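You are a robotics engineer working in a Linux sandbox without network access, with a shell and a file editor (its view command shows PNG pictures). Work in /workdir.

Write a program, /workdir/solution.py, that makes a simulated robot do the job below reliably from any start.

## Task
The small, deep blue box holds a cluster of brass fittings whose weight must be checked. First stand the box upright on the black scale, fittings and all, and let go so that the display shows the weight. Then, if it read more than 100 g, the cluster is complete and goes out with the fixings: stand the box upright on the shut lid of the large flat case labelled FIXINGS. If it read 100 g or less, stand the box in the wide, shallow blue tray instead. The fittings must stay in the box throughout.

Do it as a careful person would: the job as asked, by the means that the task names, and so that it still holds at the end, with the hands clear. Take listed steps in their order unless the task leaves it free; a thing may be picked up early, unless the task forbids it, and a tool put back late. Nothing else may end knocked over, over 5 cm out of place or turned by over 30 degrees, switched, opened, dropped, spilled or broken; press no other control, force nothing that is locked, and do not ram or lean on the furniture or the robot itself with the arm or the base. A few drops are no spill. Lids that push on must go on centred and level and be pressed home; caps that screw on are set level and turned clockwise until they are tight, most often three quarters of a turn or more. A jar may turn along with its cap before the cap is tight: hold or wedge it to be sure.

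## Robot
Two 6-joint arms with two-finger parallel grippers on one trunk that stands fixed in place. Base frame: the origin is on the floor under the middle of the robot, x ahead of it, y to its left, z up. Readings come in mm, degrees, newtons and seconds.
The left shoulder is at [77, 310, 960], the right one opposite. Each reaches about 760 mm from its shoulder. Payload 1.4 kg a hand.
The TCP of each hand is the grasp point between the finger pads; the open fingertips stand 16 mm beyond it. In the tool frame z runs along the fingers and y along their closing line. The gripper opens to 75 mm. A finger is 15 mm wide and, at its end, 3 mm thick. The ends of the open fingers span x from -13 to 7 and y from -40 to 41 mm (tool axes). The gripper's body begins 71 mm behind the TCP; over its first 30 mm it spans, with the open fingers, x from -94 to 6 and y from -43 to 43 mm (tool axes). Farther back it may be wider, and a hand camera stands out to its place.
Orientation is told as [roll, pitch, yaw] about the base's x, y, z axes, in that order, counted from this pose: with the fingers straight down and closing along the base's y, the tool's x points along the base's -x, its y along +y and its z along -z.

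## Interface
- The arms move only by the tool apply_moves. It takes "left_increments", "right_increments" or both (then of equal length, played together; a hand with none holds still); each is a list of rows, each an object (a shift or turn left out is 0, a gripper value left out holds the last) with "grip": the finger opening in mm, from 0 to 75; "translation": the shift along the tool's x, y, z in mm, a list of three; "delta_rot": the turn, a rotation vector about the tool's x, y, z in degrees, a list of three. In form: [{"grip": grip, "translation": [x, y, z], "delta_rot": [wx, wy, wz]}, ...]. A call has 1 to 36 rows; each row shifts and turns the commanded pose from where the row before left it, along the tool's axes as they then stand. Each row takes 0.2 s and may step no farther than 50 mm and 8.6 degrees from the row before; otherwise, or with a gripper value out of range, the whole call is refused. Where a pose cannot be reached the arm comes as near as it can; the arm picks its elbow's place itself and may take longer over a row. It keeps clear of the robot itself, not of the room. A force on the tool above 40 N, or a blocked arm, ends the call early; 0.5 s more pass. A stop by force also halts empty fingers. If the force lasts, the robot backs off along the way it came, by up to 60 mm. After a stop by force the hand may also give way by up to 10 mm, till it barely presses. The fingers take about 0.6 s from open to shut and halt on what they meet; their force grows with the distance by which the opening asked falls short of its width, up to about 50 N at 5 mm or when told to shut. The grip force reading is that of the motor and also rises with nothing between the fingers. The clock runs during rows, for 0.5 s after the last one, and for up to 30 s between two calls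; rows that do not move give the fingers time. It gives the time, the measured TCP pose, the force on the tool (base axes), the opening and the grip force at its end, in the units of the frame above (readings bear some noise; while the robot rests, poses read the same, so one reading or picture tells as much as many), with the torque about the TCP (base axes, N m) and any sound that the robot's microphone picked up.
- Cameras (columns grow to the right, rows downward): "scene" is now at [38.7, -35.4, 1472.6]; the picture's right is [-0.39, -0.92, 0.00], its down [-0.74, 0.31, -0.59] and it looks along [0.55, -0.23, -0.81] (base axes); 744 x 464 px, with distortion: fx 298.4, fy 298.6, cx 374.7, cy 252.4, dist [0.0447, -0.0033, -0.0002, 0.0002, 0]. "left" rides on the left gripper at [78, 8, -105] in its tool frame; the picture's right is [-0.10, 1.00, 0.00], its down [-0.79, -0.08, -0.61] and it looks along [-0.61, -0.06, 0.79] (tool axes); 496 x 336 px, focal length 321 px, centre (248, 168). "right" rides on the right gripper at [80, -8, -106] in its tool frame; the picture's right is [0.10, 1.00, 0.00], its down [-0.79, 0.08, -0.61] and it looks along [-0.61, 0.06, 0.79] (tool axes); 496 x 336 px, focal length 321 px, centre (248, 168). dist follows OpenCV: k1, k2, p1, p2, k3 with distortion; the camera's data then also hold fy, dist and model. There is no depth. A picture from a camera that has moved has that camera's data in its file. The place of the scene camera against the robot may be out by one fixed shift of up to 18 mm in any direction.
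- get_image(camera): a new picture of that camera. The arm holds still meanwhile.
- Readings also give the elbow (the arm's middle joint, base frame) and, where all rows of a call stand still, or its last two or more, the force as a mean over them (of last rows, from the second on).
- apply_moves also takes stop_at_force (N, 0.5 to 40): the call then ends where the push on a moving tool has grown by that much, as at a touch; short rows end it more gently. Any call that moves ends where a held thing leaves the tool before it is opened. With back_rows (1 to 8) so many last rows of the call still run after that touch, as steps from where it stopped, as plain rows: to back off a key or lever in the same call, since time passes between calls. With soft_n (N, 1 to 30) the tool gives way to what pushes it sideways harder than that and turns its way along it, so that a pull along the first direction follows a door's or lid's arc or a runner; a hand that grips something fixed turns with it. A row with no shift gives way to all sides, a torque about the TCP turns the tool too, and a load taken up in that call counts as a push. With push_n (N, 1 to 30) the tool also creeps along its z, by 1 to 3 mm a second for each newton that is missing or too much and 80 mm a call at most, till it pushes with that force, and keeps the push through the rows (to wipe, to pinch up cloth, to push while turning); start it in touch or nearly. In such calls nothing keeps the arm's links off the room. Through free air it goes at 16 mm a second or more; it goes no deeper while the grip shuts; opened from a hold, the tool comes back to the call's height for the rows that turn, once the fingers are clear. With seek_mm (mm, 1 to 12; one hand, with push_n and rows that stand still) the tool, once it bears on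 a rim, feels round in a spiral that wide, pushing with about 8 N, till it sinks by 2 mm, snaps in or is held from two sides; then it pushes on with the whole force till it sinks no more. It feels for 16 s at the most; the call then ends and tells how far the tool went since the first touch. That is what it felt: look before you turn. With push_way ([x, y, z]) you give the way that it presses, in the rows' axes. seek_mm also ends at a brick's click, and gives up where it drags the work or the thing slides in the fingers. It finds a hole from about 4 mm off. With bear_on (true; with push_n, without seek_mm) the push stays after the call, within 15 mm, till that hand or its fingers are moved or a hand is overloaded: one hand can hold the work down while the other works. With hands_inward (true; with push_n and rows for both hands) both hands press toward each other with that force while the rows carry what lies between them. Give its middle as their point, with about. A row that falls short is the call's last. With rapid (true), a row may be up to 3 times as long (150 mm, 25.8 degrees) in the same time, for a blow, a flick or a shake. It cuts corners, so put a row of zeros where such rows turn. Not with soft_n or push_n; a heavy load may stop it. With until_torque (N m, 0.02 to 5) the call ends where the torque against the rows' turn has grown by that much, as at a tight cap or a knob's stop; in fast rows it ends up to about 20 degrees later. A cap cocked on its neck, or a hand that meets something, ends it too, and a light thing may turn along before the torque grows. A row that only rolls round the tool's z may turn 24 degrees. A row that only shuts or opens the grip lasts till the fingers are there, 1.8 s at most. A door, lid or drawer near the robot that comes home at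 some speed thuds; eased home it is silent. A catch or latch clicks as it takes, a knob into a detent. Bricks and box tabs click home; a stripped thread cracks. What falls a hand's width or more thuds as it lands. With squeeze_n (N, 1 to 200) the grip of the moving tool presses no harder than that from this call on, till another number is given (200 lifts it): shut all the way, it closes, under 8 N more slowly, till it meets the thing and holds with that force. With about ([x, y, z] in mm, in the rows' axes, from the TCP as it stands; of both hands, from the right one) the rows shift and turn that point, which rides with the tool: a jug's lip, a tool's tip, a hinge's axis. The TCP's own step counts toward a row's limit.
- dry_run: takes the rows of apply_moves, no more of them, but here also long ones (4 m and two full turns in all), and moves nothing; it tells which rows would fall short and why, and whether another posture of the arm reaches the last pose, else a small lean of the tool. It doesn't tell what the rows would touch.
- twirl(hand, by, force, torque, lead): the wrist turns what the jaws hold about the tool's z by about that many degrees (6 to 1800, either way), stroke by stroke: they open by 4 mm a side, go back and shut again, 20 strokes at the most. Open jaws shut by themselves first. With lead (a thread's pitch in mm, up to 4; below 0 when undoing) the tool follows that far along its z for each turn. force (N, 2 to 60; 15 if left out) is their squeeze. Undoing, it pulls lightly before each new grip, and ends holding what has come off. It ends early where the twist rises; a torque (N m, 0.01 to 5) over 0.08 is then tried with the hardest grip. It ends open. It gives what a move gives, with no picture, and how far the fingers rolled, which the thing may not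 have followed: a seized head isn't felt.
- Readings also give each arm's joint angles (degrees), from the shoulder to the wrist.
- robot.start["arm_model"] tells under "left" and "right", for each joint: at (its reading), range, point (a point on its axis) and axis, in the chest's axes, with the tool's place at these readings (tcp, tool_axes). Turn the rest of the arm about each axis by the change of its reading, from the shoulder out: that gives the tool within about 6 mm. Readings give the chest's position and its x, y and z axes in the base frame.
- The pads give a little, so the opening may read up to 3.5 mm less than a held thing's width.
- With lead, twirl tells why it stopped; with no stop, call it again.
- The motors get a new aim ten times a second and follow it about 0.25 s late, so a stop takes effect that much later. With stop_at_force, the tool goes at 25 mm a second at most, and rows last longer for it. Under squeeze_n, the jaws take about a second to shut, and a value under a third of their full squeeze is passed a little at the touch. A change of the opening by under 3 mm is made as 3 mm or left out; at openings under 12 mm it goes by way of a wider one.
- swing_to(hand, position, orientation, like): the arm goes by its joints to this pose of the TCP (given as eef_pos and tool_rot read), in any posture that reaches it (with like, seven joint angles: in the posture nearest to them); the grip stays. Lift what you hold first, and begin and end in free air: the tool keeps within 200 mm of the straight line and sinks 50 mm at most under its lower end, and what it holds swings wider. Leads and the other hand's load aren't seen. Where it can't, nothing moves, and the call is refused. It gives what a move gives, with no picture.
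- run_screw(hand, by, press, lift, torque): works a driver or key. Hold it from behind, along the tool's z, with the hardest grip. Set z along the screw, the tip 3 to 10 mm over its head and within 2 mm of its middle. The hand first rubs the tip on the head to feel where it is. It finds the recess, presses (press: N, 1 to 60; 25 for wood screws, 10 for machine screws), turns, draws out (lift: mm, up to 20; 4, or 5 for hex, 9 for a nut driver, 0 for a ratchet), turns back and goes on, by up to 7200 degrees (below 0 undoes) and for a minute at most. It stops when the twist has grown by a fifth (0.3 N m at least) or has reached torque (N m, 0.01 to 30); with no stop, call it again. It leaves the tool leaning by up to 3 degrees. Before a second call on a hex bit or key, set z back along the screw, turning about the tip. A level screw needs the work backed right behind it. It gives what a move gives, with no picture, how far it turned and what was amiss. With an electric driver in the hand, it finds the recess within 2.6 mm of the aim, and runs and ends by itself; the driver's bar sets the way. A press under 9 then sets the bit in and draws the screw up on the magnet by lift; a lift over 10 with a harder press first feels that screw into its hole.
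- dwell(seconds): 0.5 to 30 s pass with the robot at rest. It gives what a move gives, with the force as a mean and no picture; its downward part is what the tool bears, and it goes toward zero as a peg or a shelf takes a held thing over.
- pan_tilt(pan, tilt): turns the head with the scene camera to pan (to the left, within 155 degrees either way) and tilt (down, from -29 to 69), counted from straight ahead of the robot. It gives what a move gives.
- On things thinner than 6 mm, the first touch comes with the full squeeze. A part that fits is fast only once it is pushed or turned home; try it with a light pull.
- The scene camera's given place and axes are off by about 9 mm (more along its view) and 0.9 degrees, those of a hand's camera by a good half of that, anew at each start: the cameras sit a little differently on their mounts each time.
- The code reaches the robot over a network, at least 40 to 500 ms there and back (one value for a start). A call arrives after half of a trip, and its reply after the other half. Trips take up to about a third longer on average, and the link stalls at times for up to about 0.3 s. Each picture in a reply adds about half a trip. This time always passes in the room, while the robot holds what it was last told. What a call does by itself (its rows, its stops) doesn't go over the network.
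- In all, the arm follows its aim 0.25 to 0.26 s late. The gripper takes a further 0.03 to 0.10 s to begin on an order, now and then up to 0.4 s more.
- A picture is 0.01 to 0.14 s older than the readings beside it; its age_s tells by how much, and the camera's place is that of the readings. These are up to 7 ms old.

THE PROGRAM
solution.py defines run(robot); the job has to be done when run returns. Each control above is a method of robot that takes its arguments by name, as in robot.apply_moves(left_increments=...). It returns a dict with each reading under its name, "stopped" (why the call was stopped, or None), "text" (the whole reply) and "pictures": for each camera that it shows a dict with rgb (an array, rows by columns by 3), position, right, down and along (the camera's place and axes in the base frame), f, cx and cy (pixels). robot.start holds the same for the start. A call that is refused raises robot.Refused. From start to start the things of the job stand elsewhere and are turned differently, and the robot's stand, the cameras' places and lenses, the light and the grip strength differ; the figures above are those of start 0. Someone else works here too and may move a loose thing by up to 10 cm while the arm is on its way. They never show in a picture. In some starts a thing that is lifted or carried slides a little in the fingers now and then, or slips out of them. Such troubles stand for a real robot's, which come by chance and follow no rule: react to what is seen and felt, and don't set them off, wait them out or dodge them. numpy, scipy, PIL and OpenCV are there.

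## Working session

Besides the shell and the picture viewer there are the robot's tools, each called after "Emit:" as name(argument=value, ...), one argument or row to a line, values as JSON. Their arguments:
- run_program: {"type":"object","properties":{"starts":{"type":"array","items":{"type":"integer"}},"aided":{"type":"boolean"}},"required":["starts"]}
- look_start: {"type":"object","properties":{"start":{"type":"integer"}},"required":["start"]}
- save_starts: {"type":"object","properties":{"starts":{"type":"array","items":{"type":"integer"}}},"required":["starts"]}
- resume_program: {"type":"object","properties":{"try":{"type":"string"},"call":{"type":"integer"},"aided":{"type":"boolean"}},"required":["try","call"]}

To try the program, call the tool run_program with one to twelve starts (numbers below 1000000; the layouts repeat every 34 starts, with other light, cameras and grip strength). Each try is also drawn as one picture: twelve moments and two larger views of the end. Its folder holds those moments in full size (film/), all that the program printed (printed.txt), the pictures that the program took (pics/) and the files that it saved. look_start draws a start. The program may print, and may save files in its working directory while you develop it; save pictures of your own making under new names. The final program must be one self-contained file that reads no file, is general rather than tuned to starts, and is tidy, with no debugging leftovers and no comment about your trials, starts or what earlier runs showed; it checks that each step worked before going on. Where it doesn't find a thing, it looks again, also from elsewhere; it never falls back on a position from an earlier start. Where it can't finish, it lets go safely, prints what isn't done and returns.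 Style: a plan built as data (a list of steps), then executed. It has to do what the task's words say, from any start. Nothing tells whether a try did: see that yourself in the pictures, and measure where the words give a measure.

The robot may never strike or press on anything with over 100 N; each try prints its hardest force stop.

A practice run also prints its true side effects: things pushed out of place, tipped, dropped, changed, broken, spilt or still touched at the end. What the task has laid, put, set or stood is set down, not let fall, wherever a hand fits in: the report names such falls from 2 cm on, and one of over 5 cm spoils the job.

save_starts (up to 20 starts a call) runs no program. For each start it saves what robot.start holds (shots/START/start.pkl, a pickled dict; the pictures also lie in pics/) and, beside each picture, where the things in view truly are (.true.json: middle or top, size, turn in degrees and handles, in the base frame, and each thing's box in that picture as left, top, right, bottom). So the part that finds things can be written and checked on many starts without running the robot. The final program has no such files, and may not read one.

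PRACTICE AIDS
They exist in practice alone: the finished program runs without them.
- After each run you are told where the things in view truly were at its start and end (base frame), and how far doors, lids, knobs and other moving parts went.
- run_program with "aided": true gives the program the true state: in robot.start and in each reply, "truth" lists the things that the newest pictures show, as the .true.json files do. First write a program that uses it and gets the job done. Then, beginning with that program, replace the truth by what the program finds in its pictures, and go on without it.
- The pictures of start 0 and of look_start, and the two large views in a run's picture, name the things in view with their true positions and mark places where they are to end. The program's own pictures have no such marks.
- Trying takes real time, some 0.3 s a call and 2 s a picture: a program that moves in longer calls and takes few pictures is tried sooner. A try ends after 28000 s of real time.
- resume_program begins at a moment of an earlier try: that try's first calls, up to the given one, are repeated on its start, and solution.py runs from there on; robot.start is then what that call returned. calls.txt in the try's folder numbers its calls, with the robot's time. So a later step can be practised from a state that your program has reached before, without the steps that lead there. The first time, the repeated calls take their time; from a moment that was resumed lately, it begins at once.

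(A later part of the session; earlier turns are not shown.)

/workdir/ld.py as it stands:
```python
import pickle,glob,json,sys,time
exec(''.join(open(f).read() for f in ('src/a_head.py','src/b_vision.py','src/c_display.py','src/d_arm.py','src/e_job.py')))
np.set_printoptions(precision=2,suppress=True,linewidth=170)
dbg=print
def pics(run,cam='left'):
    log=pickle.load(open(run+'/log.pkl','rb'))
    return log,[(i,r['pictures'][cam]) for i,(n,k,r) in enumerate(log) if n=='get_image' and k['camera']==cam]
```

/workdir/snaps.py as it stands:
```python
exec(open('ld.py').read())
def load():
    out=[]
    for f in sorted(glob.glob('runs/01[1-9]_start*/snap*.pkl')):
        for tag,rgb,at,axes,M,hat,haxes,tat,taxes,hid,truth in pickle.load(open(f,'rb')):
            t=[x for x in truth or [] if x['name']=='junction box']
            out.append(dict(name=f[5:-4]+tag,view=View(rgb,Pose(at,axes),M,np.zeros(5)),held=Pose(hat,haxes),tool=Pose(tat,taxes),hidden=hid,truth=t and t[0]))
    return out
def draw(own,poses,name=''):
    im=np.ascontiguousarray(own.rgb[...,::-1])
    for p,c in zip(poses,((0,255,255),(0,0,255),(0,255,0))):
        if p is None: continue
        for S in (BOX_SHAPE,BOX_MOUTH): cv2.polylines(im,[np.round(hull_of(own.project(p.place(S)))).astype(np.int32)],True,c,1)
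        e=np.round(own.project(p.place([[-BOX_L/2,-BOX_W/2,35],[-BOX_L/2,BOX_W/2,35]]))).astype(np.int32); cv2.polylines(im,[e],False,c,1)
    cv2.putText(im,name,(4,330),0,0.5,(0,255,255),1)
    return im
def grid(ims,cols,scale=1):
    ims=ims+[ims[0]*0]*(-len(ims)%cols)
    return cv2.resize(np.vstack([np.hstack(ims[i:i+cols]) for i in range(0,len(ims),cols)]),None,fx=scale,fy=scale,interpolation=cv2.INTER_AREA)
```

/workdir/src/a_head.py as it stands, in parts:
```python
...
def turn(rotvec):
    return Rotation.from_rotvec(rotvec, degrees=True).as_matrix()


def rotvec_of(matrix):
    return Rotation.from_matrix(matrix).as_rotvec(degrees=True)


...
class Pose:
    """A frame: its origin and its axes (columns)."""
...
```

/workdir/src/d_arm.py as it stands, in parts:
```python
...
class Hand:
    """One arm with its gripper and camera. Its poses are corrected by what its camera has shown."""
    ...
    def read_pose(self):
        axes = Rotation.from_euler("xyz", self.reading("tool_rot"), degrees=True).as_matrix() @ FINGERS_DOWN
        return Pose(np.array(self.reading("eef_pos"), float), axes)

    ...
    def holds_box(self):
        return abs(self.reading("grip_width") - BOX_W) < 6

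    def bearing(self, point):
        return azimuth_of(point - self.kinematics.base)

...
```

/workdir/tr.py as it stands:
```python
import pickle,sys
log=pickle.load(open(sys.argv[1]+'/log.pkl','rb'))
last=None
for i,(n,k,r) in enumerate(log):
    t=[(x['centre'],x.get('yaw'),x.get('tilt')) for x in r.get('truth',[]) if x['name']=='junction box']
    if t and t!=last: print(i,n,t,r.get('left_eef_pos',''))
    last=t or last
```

View /workdir/v/s1.png

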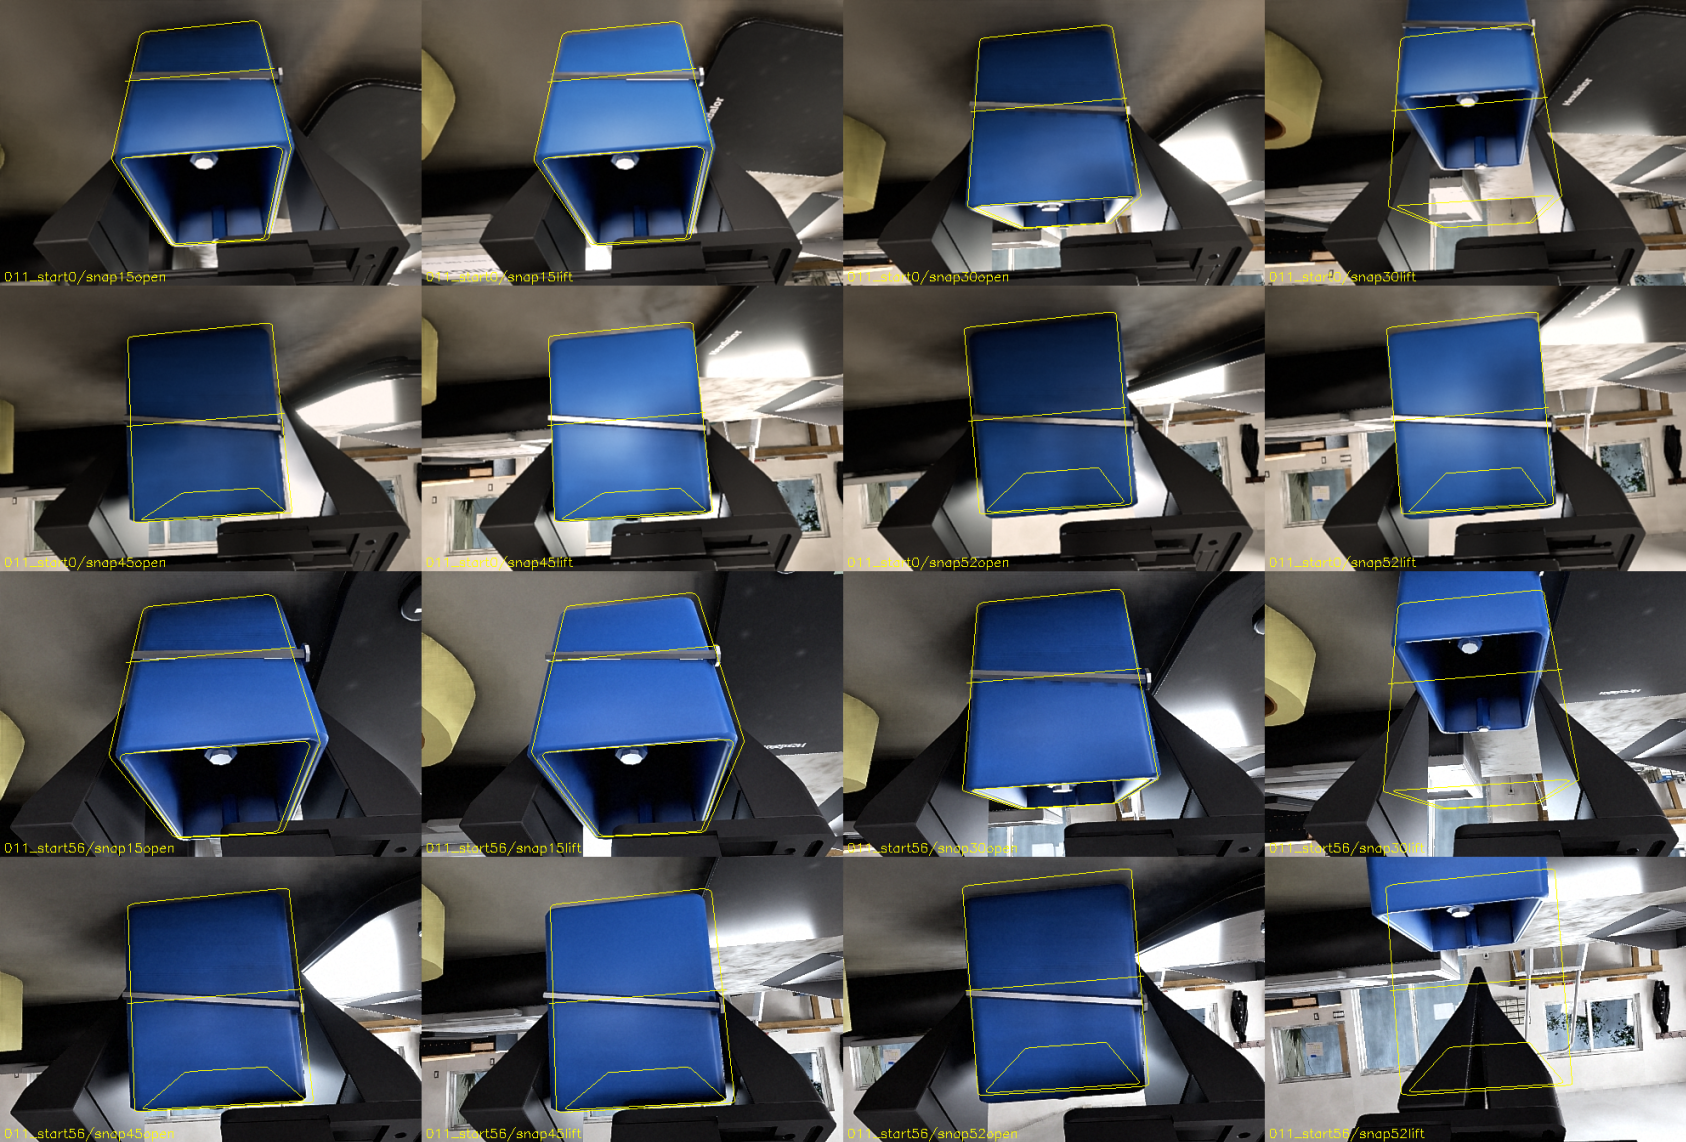

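```bash
cd /workdir && grep -B22 -m1 "SETBACK" runs/010_start16/dbg.txt | cut -c1-150; echo ======; grep -B12 "turned otherwise" runs/010_start28/dbg.txt | cut -c1-150; echo =====; grep -B8 -A14 "stand well" runs/010_start19/dbg.txt | grep -v "in fingers" | cut -c1-150; python tr.py runs/010_start19 | tail -22; grep -h "grasp" runs/010_*/dbg.txt | sort | uniq -c | sort -k4 | cut -c1-90 | head -30
```

```text
45 STEP survey
48 follow (170.0, 220.0) 0.21 0.25 None
48 follow (412.0, 336.0) 0.99 0.99 (array([0., 0., 0.]), 0)
48 follow (200.0, 135.0) 0.53 0.53 (array([0., 0., 0.]), 0)
50 follow (170.0, 220.0) 0.21 0.26 (array([166.3, -64.3,   0. ]), -9)
50 follow (412.0, 336.0) 0.68 0.96 (array([-4.2,  4.2,  0. ]), 0)
50 follow (200.0, 135.0) 0.38 0.53 (array([-6.3,  2.2,  0. ]), 0)
50 head box 810.0 0.61 0.5 [812.6 389.1 810. ] 134
52 follow (170.0, 220.0) -0.01 0.27 (array([-77.8, 151.3,   0. ]), -45)
52 follow (412.0, 336.0) 0.79 0.84 (array([ 2.1, -2.1,  0. ]), 0)
52 follow (200.0, 135.0) 0.38 0.61 (array([ 6.3, -2.2,  0. ]), 0)
54 follow (170.0, 220.0) 0.1 0.25 None
54 scale 0.62 [958.9 143.8 753. ] 87
54 follow (412.0, 336.0) 0.32 0.89 (array([-8.5,  4.2,  0. ]), 0)
54 follow (200.0, 135.0) 0.65 0.82 (array([-6.4, -2. ,  0. ]), 0)
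56 follow (170.0, 220.0) 0.25 0.32 (array([6.7, 0.6, 0. ]), 0)
56 follow (412.0, 336.0) 0.52 0.93 (array([ 6.4, -2.1,  0. ]), 0)
56 follow (200.0, 135.0) 0.42 0.46 (array([6.4, 2. , 0. ]), 0)
56 head box 753.0 0.62 0.4 [910.1 452.6 753. ] 103
56 head box 810.0 0.62 0.37 [842.6 412.9 810. ] 102
56 head box 738.0 0.62 0.54 [928.1 462.6 738. ] 104
56 head box 735.0 0.62 0.48 [932.  464.9 735. ] 104
56 SETBACK no upright box is to be seen
======
80 in fingers 8 16 [-4.3  1.2 -3.1  0.3  0.3 -0.2] 0.64 box [702.6 192.6 754.4] [ -0.3   0.2 -10.8]
80 in fingers 8 -4 [ 4.8  1.5  4.5  0.3  6.4 -0.7] 0.73 box [700.7 193.1 759.9] [ -0.1   6.3 -10.6]
80 at grip [ 0.1 -0.2 -0.6] [ 0.3  1.3 -1.1]
81 grip 57.3 55.9
81 STEP carry
81 goal [ 583.  -265.3  810. ] 21 [-10.8 -53.    0. ]
84 in fingers 0.3 0 [ 0.5 -0.7  2.3 -0.2  0.1  0.4] 0.82 box [693.9 192.1 818.5] [  0.6   3.5 -10.4]
87 in fingers 0.3 0 [-0.4  0.9  0.8  0.4  0.1 -0.3] 0.85 box [ 580.1 -255.2  841.1] [  0.3   2.9 -46.7]
88 follow (412.0, 336.0) 0.62 0.62 (array([0., 0., 0.]), 0)
88 STEP stand_on
91 landed [ 586.9 -263.2  825.9] [ -1.1  -0.1 -46.9] [-0.6  0.3] pressing [2.8 2.9 2.1]
97 coarse 0.63 [ 681.2 -361.3  810. ] -21.9
97 SETBACK the box stands turned otherwise than it was seen
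=====
78 follow (412.0, 336.0) 0.33 0.61 (array([ 6.4, -2.1,  0. ]), 0)
78 STEP stand_on
81 landed [ 553.1 -288.9  828.1] [  1.6  -0.4 -50.5] [-0.2 -0.5] pressing [3.9 2.7 5.8]
87 coarse 0.63 [ 553.1 -292.7  810. ] -70.5
87 see box [ 558.4 -292.5  812.3] -51.0 tip [8.5 7.7] share 0.7 lean [-0.5  1.6  0.8]
87 SETBACK the box does not stand well on the lid
89 STEP survey
92 follow (170.0, 220.0) 0.68 0.68 (array([0., 0., 0.]), 0)
92 follow (412.0, 336.0) 0.77 0.77 (array([0., 0., 0.]), 0)
92 follow (200.0, 135.0) 0.85 0.85 (array([0., 0., 0.]), 0)
92 head box 753.0 0.71 0.96 [ 584.5 -289.7  753. ] 124
92 head box 810.0 0.83 0.83 [ 540.  -266.2  810. ] 129
92 head box 738.0 0.65 0.74 [ 597.8 -297.2  738. ] 122
92 head box 735.0 0.65 0.8 [ 600.9 -299.   735. ] 122
92 STEP choose_grasp
92 grasp right (array([-6.,  0., 52.]), 25) 13.6
92 STEP sight_box
95 coarse 0.78 [ 549.  -283.1  810. ] -55.9
95 see box [ 559.1 -284.9  806.9] -52.2 tip [-0.  0.] share 1.0 lean [-1.3 -1.  -2.2]
95 offset [ 19.1 -18.7  -0. ] True
72 apply_moves [([656.0, 131.0, 874.0], 162.0, 1)] [624.7, 138.1, 899.4]
75 apply_moves [([552.0, -277.0, 860.0], 128.0, 4)] [530.0, -264.1, 907.0]
76 dwell [([554.0, -280.0, 874.0], 128.0, 3)] [530.1, -263.9, 907.3]
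79 apply_moves [([557.0, -284.0, 847.0], 128.0, 3)] [532.1, -267.0, 880.3]
80 apply_moves [([556.0, -283.0, 848.0], 128.0, 3)] [531.5, -266.1, 880.1]
81 apply_moves [([556.0, -283.0, 847.0], 128.0, 3)] [532.0, -265.7, 879.6]
82 apply_moves [([557.0, -284.0, 847.0], 128.0, 3)] [532.2, -267.2, 879.6]
83 apply_moves [([557.0, -283.0, 845.0], 128.0, 0)] [532.0, -267.1, 879.5]
104 apply_moves [([556.0, -285.0, 845.0], 128.0, 0)] [262.9, 496.8, 981.0]
105 apply_moves [([551.0, -284.0, 846.0], 128.0, 0)] [262.9, 496.8, 981.0]
106 apply_moves [([557.0, -284.0, 857.0], 128.0, 2)] [262.9, 496.8, 981.0]
109 apply_moves [([557.0, -310.0, 882.0], 179.0, 2)] [262.9, 496.9, 981.0]
110 apply_moves [([566.0, -310.0, 892.0], 179.0, 2)] [262.9, 496.9, 981.0]
112 get_image [([566.0, -310.0, 893.0], 179.0, 2)] 
114 apply_moves [([568.0, -310.0, 862.0], 179.0, 2)] [262.9, 497.0, 981.1]
115 apply_moves [([568.0, -310.0, 859.0], 179.0, 2)] [262.9, 497.0, 981.1]
116 apply_moves [([567.0, -310.0, 856.0], 179.0, 2)] [262.9, 497.0, 981.1]
117 apply_moves [([567.0, -310.0, 852.0], 179.0, 2)] [262.9, 497.1, 981.1]
118 apply_moves [([566.0, -310.0, 848.0], 179.0, 2)] [262.9, 497.1, 981.1]
119 apply_moves [([566.0, -309.0, 847.0], 179.0, 2)] [263.0, 497.1, 981.1]
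120 apply_moves [([567.0, -309.0, 847.0], 179.0, 2)] [263.0, 497.1, 981.1]
122 apply_moves [([567.0, -310.0, 845.0], 179.0, 0)] [263.0, 497.1, 981.1]
      1 101 STEP choose_grasp
      1 102 STEP choose_grasp
      1 105 STEP choose_grasp
      1 114 STEP choose_grasp
      1 119 STEP choose_grasp
      1 123 STEP choose_grasp
      1 46 STEP choose_grasp
      1 48 STEP choose_grasp
      1 49 STEP choose_grasp
      1 51 STEP choose_grasp
      1 54 STEP choose_grasp
      1 55 STEP choose_grasp
      1 57 STEP choose_grasp
      1 61 STEP choose_grasp
      1 65 STEP choose_grasp
      1 67 STEP choose_grasp
      1 69 STEP choose_grasp
      1 79 STEP choose_grasp
      1 83 STEP choose_grasp
      1 87 STEP choose_grasp
      1 92 STEP choose_grasp
      1 98 STEP choose_grasp
      8 8 STEP choose_grasp
      1 46 grasp left (array([-32.,   0.,  52.]), 60) 73.2
      1 57 grasp left (array([-32.,   0.,  52.]), 66) 51.60000000000001
      1 101 grasp left (array([-32.,   0.,  52.]), 66) 54.60000000000001
      1 83 grasp left (array([-32.,   0.,  52.]), 66) 54.60000000000001
      1 119 grasp left (array([-32.,   0.,  52.]), 66) 57.60000000000001
      1 54 grasp left (array([-32.,   0.,  52.]), 66) 57.60000000000001
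      1 65 grasp left (array([-32.,   0.,  52.]), 66) 57.60000000000001
```

```bash
cd /workdir && cat > t22.py <<'E'
exec(open('snaps.py').read())
ims=[]
for run,idx,cam in (('010_start16',48,'scene'),('010_start28',97,'left'),('010_start19',87,'left')):
    log=pickle.load(open('runs/'+run+'/log.pkl','rb'))
    im=log[idx][2]['pictures'][cam]['rgb'][...,::-1]
    if cam=='scene': im=cv2.resize(im[100:268,200:448],None,fx=2,fy=2,interpolation=cv2.INTER_CUBIC)
    ims.append(im)
cv2.imwrite('v/s1.png',grid(ims,3,1.1))
E
python t22.py; sed -n '/^45 STEP survey/q;p' runs/010_start16/dbg.txt | grep -v "head box" | tail -22 | cut -c1-140; python tr.py runs/010_start28 | tail -22 | head -12
```

```text
20 at grip [-0.4  1.4 -0.4] [-2.  -0.9  2. ]
21 grip 57.5 57.2
21 STEP carry
21 goal [746.9 229.5 753. ] 0 [-0. 18.  0.]
25 in fingers 0.3 0 [ 0.1  0.3 -0.   0.2 -0.1 -0.1] 0.84 box [587.2 137.3 794.4] [  0.2   0.3 -45.2]
28 in fingers 0.3 0 [-0.2 -0.1  0.1  0.1 -0.1  0. ] 0.75 box [743.  231.5 794.1] [-0.1  1.4 -5.9]
28 in fingers 0.3 4 [-3.4 -0.  -2.2  0.1 -0.1  0. ] 0.73 box [743.1 231.6 794.1] [-0.   1.4 -5.9]
28 in fingers 0.3 8 [-1.  -0.4 -3.5 -0.1 -0.1  0.1] 0.59 box [740.7 231.6 788.9] [ 0.1  1.3 -5.8]
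28 in fingers 0.3 12 [-0.2 -0.4 -3.2 -0.1 -0.1  0. ] 0.59 box [740.5 231.5 784.1] [ 0.   1.3 -5.8]
28 in fingers 0.3 16 [ 1.4 -0.5 -2.  -0.1 -0.1  0.1] 0.56 box [740.5 231.6 778.1] [ 0.1  1.4 -5.8]
28 in fingers 0.3 -4 [ 3.  -0.1  2.5  0.1 -0.1  0. ] 0.74 box [743.1 231.5 794.1] [-0.1  1.4 -5.9]
28 in fingers 8 0 [-0.6 -0.4 -3.2 -0.1 -4.7  0. ] 0.84 box [744.7 231.1 797.2] [-0.2 -3.2 -5.8]
29 follow (170.0, 220.0) 0.65 0.65 (array([0., 0., 0.]), 0)
29 STEP stand_on
33 landed [750.1 231.  765.4] [-0.3 -4.3 -5.8] [-5.2 -1.4 -0.5] pressing [1.7 2.1 4.2]
39 coarse 0.72 [754.9 232.  753. ] -0.8
39 see box [746.4 229.2 757.4] -5.3 tip [-1.4  1.7] share 0.97 lean [ 1.5  2.4 -0. ]
39 STEP read_display
39 viewpoint 1.08 [742.5 125.2 920.6] [ 681.3  224.8 1007.5]
42 read 130 False
42 viewpoint 0.96 [746.  154.1 916.1] [644.3  87.8 996.6]
45 read 130 False
82 apply_moves [([700.0, 193.0, 840.0], 170.0, 4)] [665.1, 198.1, 873.6]
85 apply_moves [([585.0, -244.0, 849.0], 134.0, 4)] [562.3, -234.2, 907.5]
86 dwell [([587.0, -246.0, 860.0], 134.0, 3)] [559.2, -232.2, 895.8]
89 apply_moves [([593.0, -253.0, 845.0], 134.0, 0)] [564.2, -237.5, 879.1]
90 apply_moves [([593.0, -254.0, 846.0], 134.0, 0)] [563.6, -237.5, 878.5]
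91 apply_moves [([594.0, -254.0, 846.0], 134.0, 1)] [564.0, -237.9, 878.8]
93 apply_moves [([594.0, -254.0, 845.0], 134.0, 0)] [563.0, -237.0, 874.0]
117 apply_moves [([593.0, -255.0, 845.0], 134.0, 0)] [258.6, 501.6, 1001.3]
118 apply_moves [([587.0, -255.0, 869.0], 134.0, 2)] [258.6, 501.7, 1001.3]
119 apply_moves [([591.0, -256.0, 887.0], 134.0, 1)] [258.6, 501.7, 1001.3]
122 apply_moves [([587.0, -268.0, 883.0], -177.0, 3)] [258.7, 501.7, 1001.4]
123 dwell [([587.0, -269.0, 883.0], -177.0, 3)] [258.7, 501.8, 1001.4]
```

View /workdir/v/s1.png

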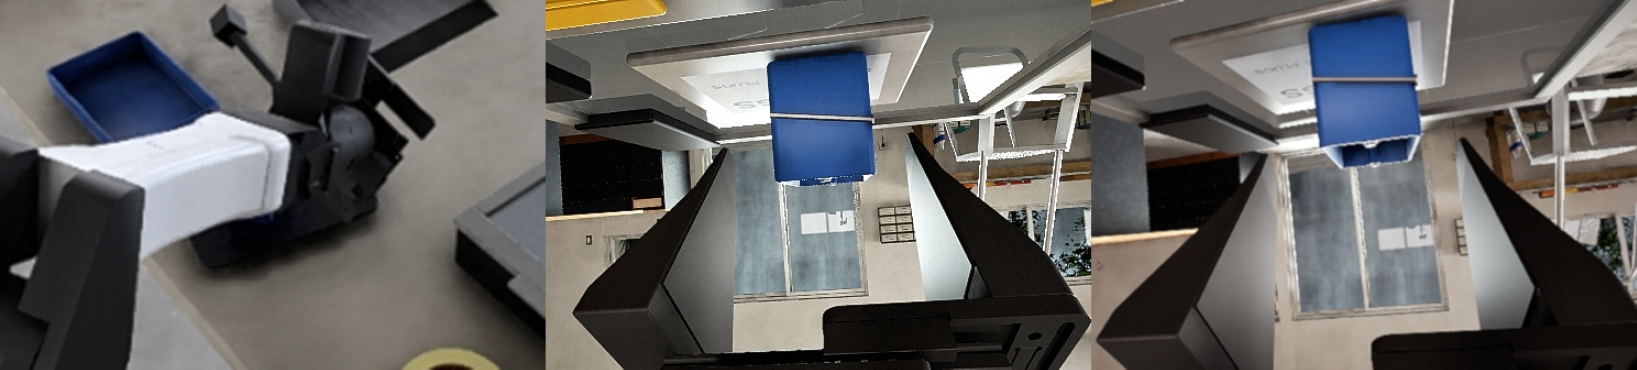

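```bash
cd /workdir && python - <<'E'
import pickle
log=pickle.load(open('runs/010_start16/log.pkl','rb'))
for i in list(range(40,60)):
    n,k,r=log[i]
    print(i,n,len(k.get('left_increments',[])),r.get('time_s'),r.get('left_eef_pos'),r.get('left_tool_rot'),r.get('left_joint angles'),r.get('stopped'))
print(log[46][2]['text'][-600:])
print(log[0][2]['arm_model']['left']['range'])
E
```

```text
40 apply_moves 21 58.1 [745.4, 134.4, 923.1] [56.1, 11.2, -111.8] [17.8, 60.9, 0.0, 52.5, 9.8, 92.9, -101.5] None
41 dwell 0 59.4 [745.6, 134.4, 923.8] [56.2, 11.2, -111.8] [17.8, 60.9, 0.0, 52.5, 9.8, 92.9, -101.5] None
42 get_image 0 None None None None None
43 apply_moves 29 62.5 [746.3, 131.0, 914.8] [52.0, 23.3, -122.3] [17.5, 61.0, 0.0, 55.3, 8.2, 91.9, -117.4] None
44 dwell 0 63.7 [745.9, 131.1, 913.3] [51.8, 23.3, -122.4] [17.5, 61.0, 0.0, 55.5, 8.2, 91.9, -117.4] None
45 get_image 0 None None None None None
46 apply_moves 19 65.4 [723.7, 118.4, 923.0] [53.8, 24.6, -122.5] [19.3, 54.6, 0.0, 67.4, 0.4, 93.2, -117.6] None
47 pan_tilt 0 66.6 [723.5, 118.6, 922.3] [53.8, 24.6, -122.5] [19.3, 54.7, 0.0, 67.5, 0.4, 93.2, -117.6] None
48 get_image 0 None None None None None
49 pan_tilt 0 69.3 [723.4, 118.5, 922.4] [53.8, 24.6, -122.5] [19.3, 54.6, 0.0, 67.5, 0.4, 93.2, -117.6] None
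50 get_image 0 None None None None None
51 pan_tilt 0 72.4 [723.3, 118.4, 922.5] [53.8, 24.6, -122.5] [19.3, 54.6, 0.0, 67.5, 0.4, 93.2, -117.6] None
52 get_image 0 None None None None None
53 pan_tilt 0 75.0 [723.3, 118.4, 922.6] [53.8, 24.6, -122.5] [19.3, 54.6, 0.0, 67.5, 0.4, 93.2, -117.6] None
54 get_image 0 None None None None None
55 pan_tilt 0 77.8 [723.2, 118.3, 922.7] [53.8, 24.6, -122.5] [19.3, 54.6, 0.0, 67.6, 0.4, 93.2, -117.6] None
56 get_image 0 None None None None None
57 apply_moves 2 80.5 [723.1, 118.2, 922.7] [53.8, 24.6, -122.5] [19.3, 54.5, 0.0, 67.6, 0.4, 93.2, -117.6] None
58 apply_moves 7 82.6 [695.3, 125.3, 1009.1] [54.6, 25.0, -122.2] [19.7, 41.6, 0.0, 71.4, 8.7, 93.6, -117.6] None
59 apply_moves 33 89.9 [258.7, 501.0, 1000.6] [0.9, -2.9, 39.3] [-44.2, 9.2, 0.0, 89.5, 78.3, 90.7, -4.9] None
as far as the arm can: row 3 (row 3: joint 6 at its end (1 is at the shoulder); short by 10.0 mm and 3.0 degrees)
right_eef_pos: [200.4, -560.0, 1001.5]
right_tool_rot: [0.0, -0.3, -59.8]
right_contact_force: [-0.6, 1.5, -1.2]
right_ft_torque: [-0.05, 0.04, -0.01]
right_grip_width: 75.0
right_grasp_force: 0.1
right_joint angles: [-61.4, 14.8, 0.0, 82.9, 82.0, 90.0, -1.6]
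right_elbow: [102.1, -377.2, 1214.9]
left joints allow a turn about the tool's z of: [0.0, -240.0]
chest position: [-0.1, -0.1, 960.0]
chest axes: [[1.0, 0.0, 0.0], [0.0, 1.0, 0.0], [0.0, 0.0, 1.0]]
head pan, tilt: [5.1, 54.0]
[[-148.0, 173.0], [-88.0, 118.0], [0.0, 0.0], [2.0, 175.0], [-88.0, 88.0], [2.0, 178.0], [-118.0, 118.0]]
```

```bash
cd /workdir && python - <<'E'
import pickle,glob
log=pickle.load(open('runs/010_start16/log.pkl','rb'))
for i in (43,46): print(log[i][2]['text'][:1000].split('right_eef')[0]); print([k for k in log[i][2] if not k.startswith(('right','chest','head'))])
for f in sorted(glob.glob('runs/01*/log.pkl')):
    for i,(n,k,r) in enumerate(pickle.load(open(f,'rb'))):
        for l in r['text'].split('\n'):
            if 'short' in l or 'sound' in l or 'heard' in l or 'thud' in l: print(f[5:-8],i,len(k.get('left_increments',k.get('right_increments',[]))),l[:200])
E
```

```text
time_s: 62.5
left_eef_pos: [746.3, 131.0, 914.8]
left_tool_rot: [52.0, 23.3, -122.3]
left_contact_force: [12.1, -3.9, -0.5]
left_ft_torque: [0.03, 0.11, 0.06]
left_grip_width: 75.0
left_grasp_force: 0.0
left_joint angles: [17.5, 61.0, 0.0, 55.3, 8.2, 91.9, -117.4]
left_elbow: [299.0, 224.9, 1088.0]
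left hand out of reach, approached as far as the arm can: row 7 (row 7: joint 6 at its end (1 is at the shoulder); short by 2.0 mm and 6.0 degrees)

['stopped', 'text', 'time_s', 'left_eef_pos', 'left_tool_rot', 'left_contact_force', 'left_ft_torque', 'left_grip_width', 'left_grasp_force', 'left_joint angles', 'left_elbow', 'left hand out of reach, approached as far as the arm can', "left joints allow a turn about the tool's z of", 'truth', 'pictures']
time_s: 65.4
left_eef_pos: [723.7, 118.4, 923.0]
left_tool_rot: [53.8, 24.6, -122.5]
left_contact_force: [12.6, -4.0, -2.2]
left_ft_torque: [-0.02, 0.01, -0.07]
left_grip_width: 75.0
left_grasp_force: 0.1
left_joint angles: [19.3, 54.6, 0.0, 67.4, 0.4, 93.2, -117.6]
left_elbow: [282.0, 222.0, 1113.2]
left hand out of reach, approached as far as the arm can: row 3 (row 3: joint 6 at its end (1 is at the shoulder); short by 10.0 mm and 3.0 degrees)

['stopped', 'text', 'time_s', 'left_eef_pos', 'left_tool_rot', 'left_contact_force', 'left_ft_torque', 'left_grip_width', 'left_grasp_force', 'left_joint angles', 'left_elbow', 'left hand out of reach, approached as far as the arm can', "left joints allow a turn about the tool's z of", 'truth', 'pictures']
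010_start16 43 29 left hand out of reach, approached as far as the arm can: row 7 (row 7: joint 6 at its end (1 is at the shoulder); short by 2.0 mm and 6.0 degrees)
010_start16 46 19 left hand out of reach, approached as far as the arm can: row 3 (row 3: joint 6 at its end (1 is at the shoulder); short by 10.0 mm and 3.0 degrees)
010_start19 48 31 left hand out of reach, approached as far as the arm can: row 9 (row 9: joint 6 at its end (1 is at the shoulder); short by 1.0 mm and 3.0 degrees)
010_start19 51 20 left hand out of reach, approached as far as the arm can: row 4 (row 4: joint 6 at its end (1 is at the shoulder); short by 25.0 mm and 4.0 degrees)
010_start19 89 7 left hand out of reach, approached as far as the arm can: row 6 (row 6: the arm is stretched; short by 14.0 mm and 0.0 degrees)
010_start5 43 21 left hand out of reach, approached as far as the arm can: row 20 (row 20: the arm is stretched; short by 5.0 mm and 2.0 degrees)
```

```bash
cd /workdir && cat > t23.py <<'E'
exec(open('ld.py').read())
for run in sys.argv[1:]:
    log=pickle.load(open(run+'/log.pkl','rb')); print(run)
    H={s:Hand(type('R',(),{'start':log[0][2]})(),s) for s in ('left','right')}
    z0=None
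    for i,(n,k,r) in enumerate(log):
        if n not in('apply_moves','dwell'): continue
        for s,h in H.items():
            h.reply=r; rows=k.get(s+'_increments',[])
            for row in rows: h.aim=h.aim@Pose(np.array(row.get('translation',[0,0,0]),float),turn(row.get('delta_rot',[0,0,0])))
            if rows and (r['stopped'] or 'out of reach' in r['text']): h.aim=h.read_pose
            t=[x for x in r.get('truth',[]) if x['name']=='junction box']
            if h.holds_box() and t:
                d=h.read_pose.at-h.aim.at; b=h.bearing(h.aim.at); dz=t[0]['centre'][2]-h.read_pose.at[2]
                if any('grip' in x for x in rows): z0=dz
                rr=np.linalg.norm((h.aim.at-h.kinematics.base)[:2])
                print(i,s[0],n[:5],len(rows),'r',round(rr),'aimz',round(h.aim.at[2]),'lag rad/lat/z',np.round(d@turn([0,0,b])),'pitch',round(rotvec_of(h.read_pose.axes@h.aim.axes.T)@turn([0,0,b])[:,1],1),'true-read',round(dz-z0),'box z',t[0]['centre'][2]-35)
E
python t23.py runs/010_start28 runs/010_start9 | grep -v " 1 r " | cut -c1-120
```

```text
runs/010_start28
21 l apply 2 r 519 aimz 789 lag rad/lat/z [ 0. -1.  4.] pitch -0.4 true-read 0 box z 735.0
22 l apply 5 r 519 aimz 842 lag rad/lat/z [ -9.  -1. -17.] pitch 2.7 true-read -1 box z 766.0
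23 l apply 3 r 529 aimz 863 lag rad/lat/z [ -9.  -1. -19.] pitch 3.1 true-read -2 box z 785.0
24 l dwell 0 r 529 aimz 863 lag rad/lat/z [ -9.  -1. -19.] pitch 3.1 true-read -2 box z 785.0
26 l apply 9 r 649 aimz 850 lag rad/lat/z [-5. -2. -5.] pitch 1.0 true-read -2 box z 786.0
27 l dwell 0 r 649 aimz 850 lag rad/lat/z [-5. -2. -5.] pitch 1.0 true-read -2 box z 786.0
30 l apply 3 r 649 aimz 822 lag rad/lat/z [-4. -2.  0.] pitch 1.0 true-read -2 box z 763.0
81 l apply 2 r 622 aimz 814 lag rad/lat/z [-1.  1.  3.] pitch 0.1 true-read 0 box z 753.0
82 l apply 8 r 623 aimz 900 lag rad/lat/z [-10.   1. -27.] pitch 3.6 true-read -4 box z 805.0
83 l dwell 0 r 623 aimz 900 lag rad/lat/z [-10.   1. -27.] pitch 3.5 true-read -4 box z 805.0
85 l apply 23 r 735 aimz 907 lag rad/lat/z [-1.  4.  0.] pitch 0.2 true-read -29 box z 814.0
86 l dwell 0 r 735 aimz 907 lag rad/lat/z [ -5.   3. -12.] pitch 2.2 true-read -6 box z 825.0
89 l apply 3 r 734 aimz 881 lag rad/lat/z [ 2.  3. -2.] pitch -0.5 true-read -5 box z 810.0
117 r apply 2 r 530 aimz 852 lag rad/lat/z [0. 0. 4.] pitch -0.2 true-read 0 box z 810.0
118 r apply 4 r 529 aimz 896 lag rad/lat/z [ -5.   1. -15.] pitch 2.2 true-read -1 box z 834.0
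119 r apply 2 r 534 aimz 915 lag rad/lat/z [ -6.   2. -16.] pitch 2.6 true-read -1 box z 852.0
120 r dwell 0 r 534 aimz 915 lag rad/lat/z [ -6.   1. -16.] pitch 2.5 true-read -1 box z 852.0
122 r apply 10 r 527 aimz 908 lag rad/lat/z [ -4.   1. -13.] pitch 2.0 true-read -1 box z 848.0
123 r dwell 0 r 527 aimz 908 lag rad/lat/z [ -4.   1. -13.] pitch 2.0 true-read -1 box z 848.0
126 r apply 3 r 527 aimz 880 lag rad/lat/z [-4.  1. -3.] pitch 1.2 true-read -1 box z 830.0
runs/010_start9
22 l apply 2 r 525 aimz 777 lag rad/lat/z [ 2. -0.  7.] pitch -0.6 true-read 0 box z 735.0
23 l apply 6 r 525 aimz 842 lag rad/lat/z [-10.  -1. -17.] pitch 2.7 true-read -1 box z 775.0
24 l apply 3 r 537 aimz 867 lag rad/lat/z [-10.   2. -18.] pitch 3.0 true-read -1 box z 799.0
25 l dwell 0 r 537 aimz 867 lag rad/lat/z [-10.   1. -18.] pitch 3.0 true-read -1 box z 799.0
27 l apply 9 r 635 aimz 856 lag rad/lat/z [-8. -1. -8.] pitch 2.2 true-read 25 box z 825.0
28 l dwell 0 r 635 aimz 856 lag rad/lat/z [ -8.  -1. -13.] pitch 2.6 true-read -2 box z 792.0
31 l apply 3 r 635 aimz 829 lag rad/lat/z [-10.  -2. -10.] pitch 2.2 true-read -10 box z 760.0
63 l apply 2 r 600 aimz 793 lag rad/lat/z [-2. -1.  1.] pitch -0.1 true-read 0 box z 753.0
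64 l apply 10 r 600 aimz 911 lag rad/lat/z [-10.  -1. -26.] pitch 3.5 true-read -3 box z 841.0
65 l apply 3 r 609 aimz 937 lag rad/lat/z [ -9.  -0. -27.] pitch 4.0 true-read -2 box z 867.0
66 l dwell 0 r 609 aimz 937 lag rad/lat/z [ -9.  -1. -27.] pitch 4.0 true-read -2 box z 868.0
68 l apply 23 r 726 aimz 923 lag rad/lat/z [ -8.   3. -11.] pitch 2.5 true-read 17 box z 888.0
69 l dwell 0 r 726 aimz 923 lag rad/lat/z [-5.  3. -1.] pitch 1.2 true-read -8 box z 873.0
```

```bash
cd /workdir && python - <<'E'
import pickle,glob
for run,a,b in (('010_start28',84,90),('010_start9',25,34),('010_start9',66,74),('010_start19',72,80),('010_start17',24,32)):
    log=pickle.load(open(f'runs/{run}/log.pkl','rb'))
    for i in range(a,b):
        n,k,r=log[i]
        t=[(x['centre'],x.get('yaw'),x.get('tilt')) for x in r.get('truth',[]) if x['name']=='junction box']
        p=r.get('pictures',{}).get('left')
        print(run[4:],i,n[:5],len(k.get('left_increments',[])),r.get('time_s'),r.get('left_eef_pos'),r.get('left_joint angles'),r.get('left_contact_force'),t, p and p['position'])
E
```

```text
start28 84 get_i 0 None None None None [([700.0, 193.0, 840.0], 170.0, 4)] [538.8 227.6 844.3]
start28 85 apply 23 116.8 [562.3, -234.2, 907.5] [46.5, 74.0, 0.0, 28.8, 8.9, 89.3, 2.4] [-12.6, 12.7, -0.4] [([585.0, -244.0, 849.0], 134.0, 4)] None
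start28 86 dwell 0 117.9 [559.2, -232.2, 895.8] [46.5, 74.8, 0.0, 28.3, 10.4, 89.3, 2.4] [-7.7, 9.0, -1.2] [([587.0, -246.0, 860.0], 134.0, 3)] None
start28 87 get_i 0 None None None None [([587.0, -246.0, 860.0], 134.0, 3)] [ 474.8 -134.3  863.9]
start28 88 get_i 0 None None None None [([587.0, -246.0, 860.0], 134.0, 3)] None
start28 89 apply 3 119.7 [564.2, -237.5, 879.1] [46.5, 76.3, 0.0, 31.2, 3.5, 89.2, 2.4] [9.3, -9.4, -0.5] [([593.0, -253.0, 845.0], 134.0, 0)] None
start9 25 dwell 0 39.6 [550.1, 106.0, 848.7] [18.8, 40.2, 0.0, 85.2, 20.1, 75.7, -21.3] [1.8, -0.6, -3.1] [([552.0, 103.0, 834.0], 136.0, 1)] None
start9 26 get_i 0 None None None None [([552.0, 103.0, 834.0], 136.0, 1)] [464.4 200.  884.8]
start9 27 apply 9 42.9 [680.2, 208.4, 848.7] [8.6, 73.6, 0.0, 22.2, 48.7, 90.4, -0.6] [-5.9, 0.3, 0.1] [([697.0, 206.0, 860.0], 171.0, 2)] None
start9 28 dwell 0 44.4 [679.7, 208.5, 843.2] [8.6, 74.4, 0.0, 21.6, 48.9, 90.4, -0.6] [5.4, -0.6, -1.1] [([681.0, 208.0, 827.0], 171.0, 3)] None
start9 29 get_i 0 None None None None [([681.0, 208.0, 827.0], 171.0, 3)] [556.7 235.  883.2]
start9 30 get_i 0 None None None None [([681.0, 208.0, 827.0], 171.0, 3)] None
start9 31 apply 3 47.1 [678.1, 208.1, 818.3] [8.6, 70.8, 0.0, 34.7, 39.0, 90.4, -0.6] [-1.3, 0.4, -1.6] [([675.0, 209.0, 795.0], 171.0, 4)] None
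start9 32 apply 1 48.2 [682.9, 208.5, 823.6] [8.5, 71.0, 0.0, 33.4, 39.0, 90.3, -0.5] [-0.3, 0.6, 0.6] [([686.0, 208.0, 809.0], 171.0, 2)] None
start9 33 apply 1 49.4 [683.2, 208.1, 822.1] [8.5, 71.0, 0.0, 34.0, 38.3, 90.3, -0.5] [-0.3, -0.3, 0.4] [([686.0, 208.0, 807.0], 171.0, 2)] None
start9 66 dwell 0 109.6 [652.6, 210.8, 910.3] [8.6, 36.9, 0.0, 94.6, -15.7, 89.9, -0.8] [1.9, -0.4, -3.0] [([682.0, 207.0, 903.0], 171.0, 1)] None
start9 67 get_i 0 None None None None [([682.0, 207.0, 903.0], 171.0, 1)] [525.4 239.5 883.4]
start9 68 apply 23 116.5 [548.6, -226.5, 911.7] [47.4, 75.4, 0.0, 20.3, 21.7, 91.4, 0.5] [-5.8, 7.0, -0.6] [([574.0, -252.0, 923.0], 135.0, 0)] None
start9 69 dwell 0 117.8 [550.4, -228.2, 921.7] [47.4, 75.4, 0.0, 19.1, 21.7, 91.4, 0.4] [1.9, -0.6, 1.9] [([571.0, -249.0, 908.0], 135.0, 2)] None
start9 70 get_i 0 None None None None [([571.0, -249.0, 908.0], 135.0, 2)] [ 465.6 -129.1  895.9]
start9 71 get_i 0 None None None None [([571.0, -249.0, 908.0], 135.0, 2)] None
start9 72 apply 1 120.8 [548.3, -227.3, 903.6] [47.5, 75.3, 0.0, 22.3, 20.0, 91.5, 0.5] [-3.3, 3.3, -0.2] [([568.0, -247.0, 889.0], 135.0, 3)] None
start9 73 apply 1 122.0 [548.3, -227.4, 901.5] [47.5, 74.7, 0.0, 24.0, 18.8, 91.5, 0.5] [-1.0, 0.3, -1.1] [([568.0, -247.0, 886.0], 135.0, 3)] None
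start19 72 apply 4 104.4 [624.7, 138.1, 899.4] [15.8, 35.7, 0.0, 102.6, -26.0, 89.1, -0.4] [3.5, -1.5, -4.9] [([656.0, 131.0, 874.0], 162.0, 1)] None
start19 73 dwell 0 105.6 [624.7, 137.8, 899.3] [15.8, 35.7, 0.0, 102.6, -26.0, 89.1, -0.4] [-0.1, 0.1, -4.2] [([656.0, 131.0, 874.0], 162.0, 1)] None
start19 74 get_i 0 None None None None [([656.0, 131.0, 874.0], 162.0, 1)] [503.8 182.2 865. ]
start19 75 apply 21 111.8 [530.0, -264.1, 907.0] [50.3, 76.0, 0.0, 24.6, 11.5, 90.0, -1.3] [-8.1, 9.9, 0.3] [([552.0, -277.0, 860.0], 128.0, 4)] None
start19 76 dwell 0 113.1 [530.1, -263.9, 907.3] [50.3, 76.1, 0.0, 24.1, 11.9, 90.0, -1.3] [-5.3, 5.5, -0.5] [([554.0, -280.0, 874.0], 128.0, 3)] None
start19 77 get_i 0 None None None None [([554.0, -280.0, 874.0], 128.0, 3)] [ 455.1 -159.1  872.6]
start19 78 get_i 0 None None None None [([554.0, -280.0, 874.0], 128.0, 3)] None
start19 79 apply 3 115.6 [532.1, -267.0, 880.3] [50.3, 77.2, 0.0, 29.0, 5.0, 90.0, -1.3] [8.0, -8.6, -1.4] [([557.0, -284.0, 847.0], 128.0, 3)] None
start17 24 dwell 0 35.2 [579.4, 140.4, 840.8] [12.3, 39.1, 0.0, 95.6, -0.2, 68.8, -21.3] [-0.5, 0.1, -3.4] [([584.0, 140.0, 802.0], 137.0, 2)] None
start17 25 get_i 0 None None None None [([584.0, 140.0, 802.0], 137.0, 2)] [486.4 234.9 849.3]
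start17 26 apply 9 38.2 [718.2, 250.5, 872.9] [4.3, 64.0, 0.0, 42.2, 25.3, 90.0, 0.2] [-15.2, -0.3, -2.3] [([723.0, 251.0, 830.0], 174.0, 2)] None
start17 27 dwell 0 39.4 [718.2, 250.5, 873.2] [4.3, 63.9, 0.0, 42.2, 25.3, 90.0, 0.3] [-10.0, 1.1, -1.9] [([723.0, 251.0, 830.0], 174.0, 2)] None
start17 28 get_i 0 None None None None [([723.0, 251.0, 830.0], 174.0, 2)] [587.  267.9 882.9]
start17 29 get_i 0 None None None None [([723.0, 251.0, 830.0], 174.0, 2)] None
start17 30 apply 3 41.6 [718.9, 250.8, 855.3] [4.3, 64.6, 0.0, 45.1, 21.6, 90.1, 0.3] [6.9, -0.3, 0.4] [([724.0, 251.0, 811.0], 174.0, 2)] None
start17 31 apply 1 42.5 [718.3, 250.8, 851.1] [4.3, 64.7, 0.0, 45.9, 20.9, 90.0, 0.3] [0.2, -0.5, 1.9] [([723.0, 251.0, 807.0], 174.0, 2)] None
```

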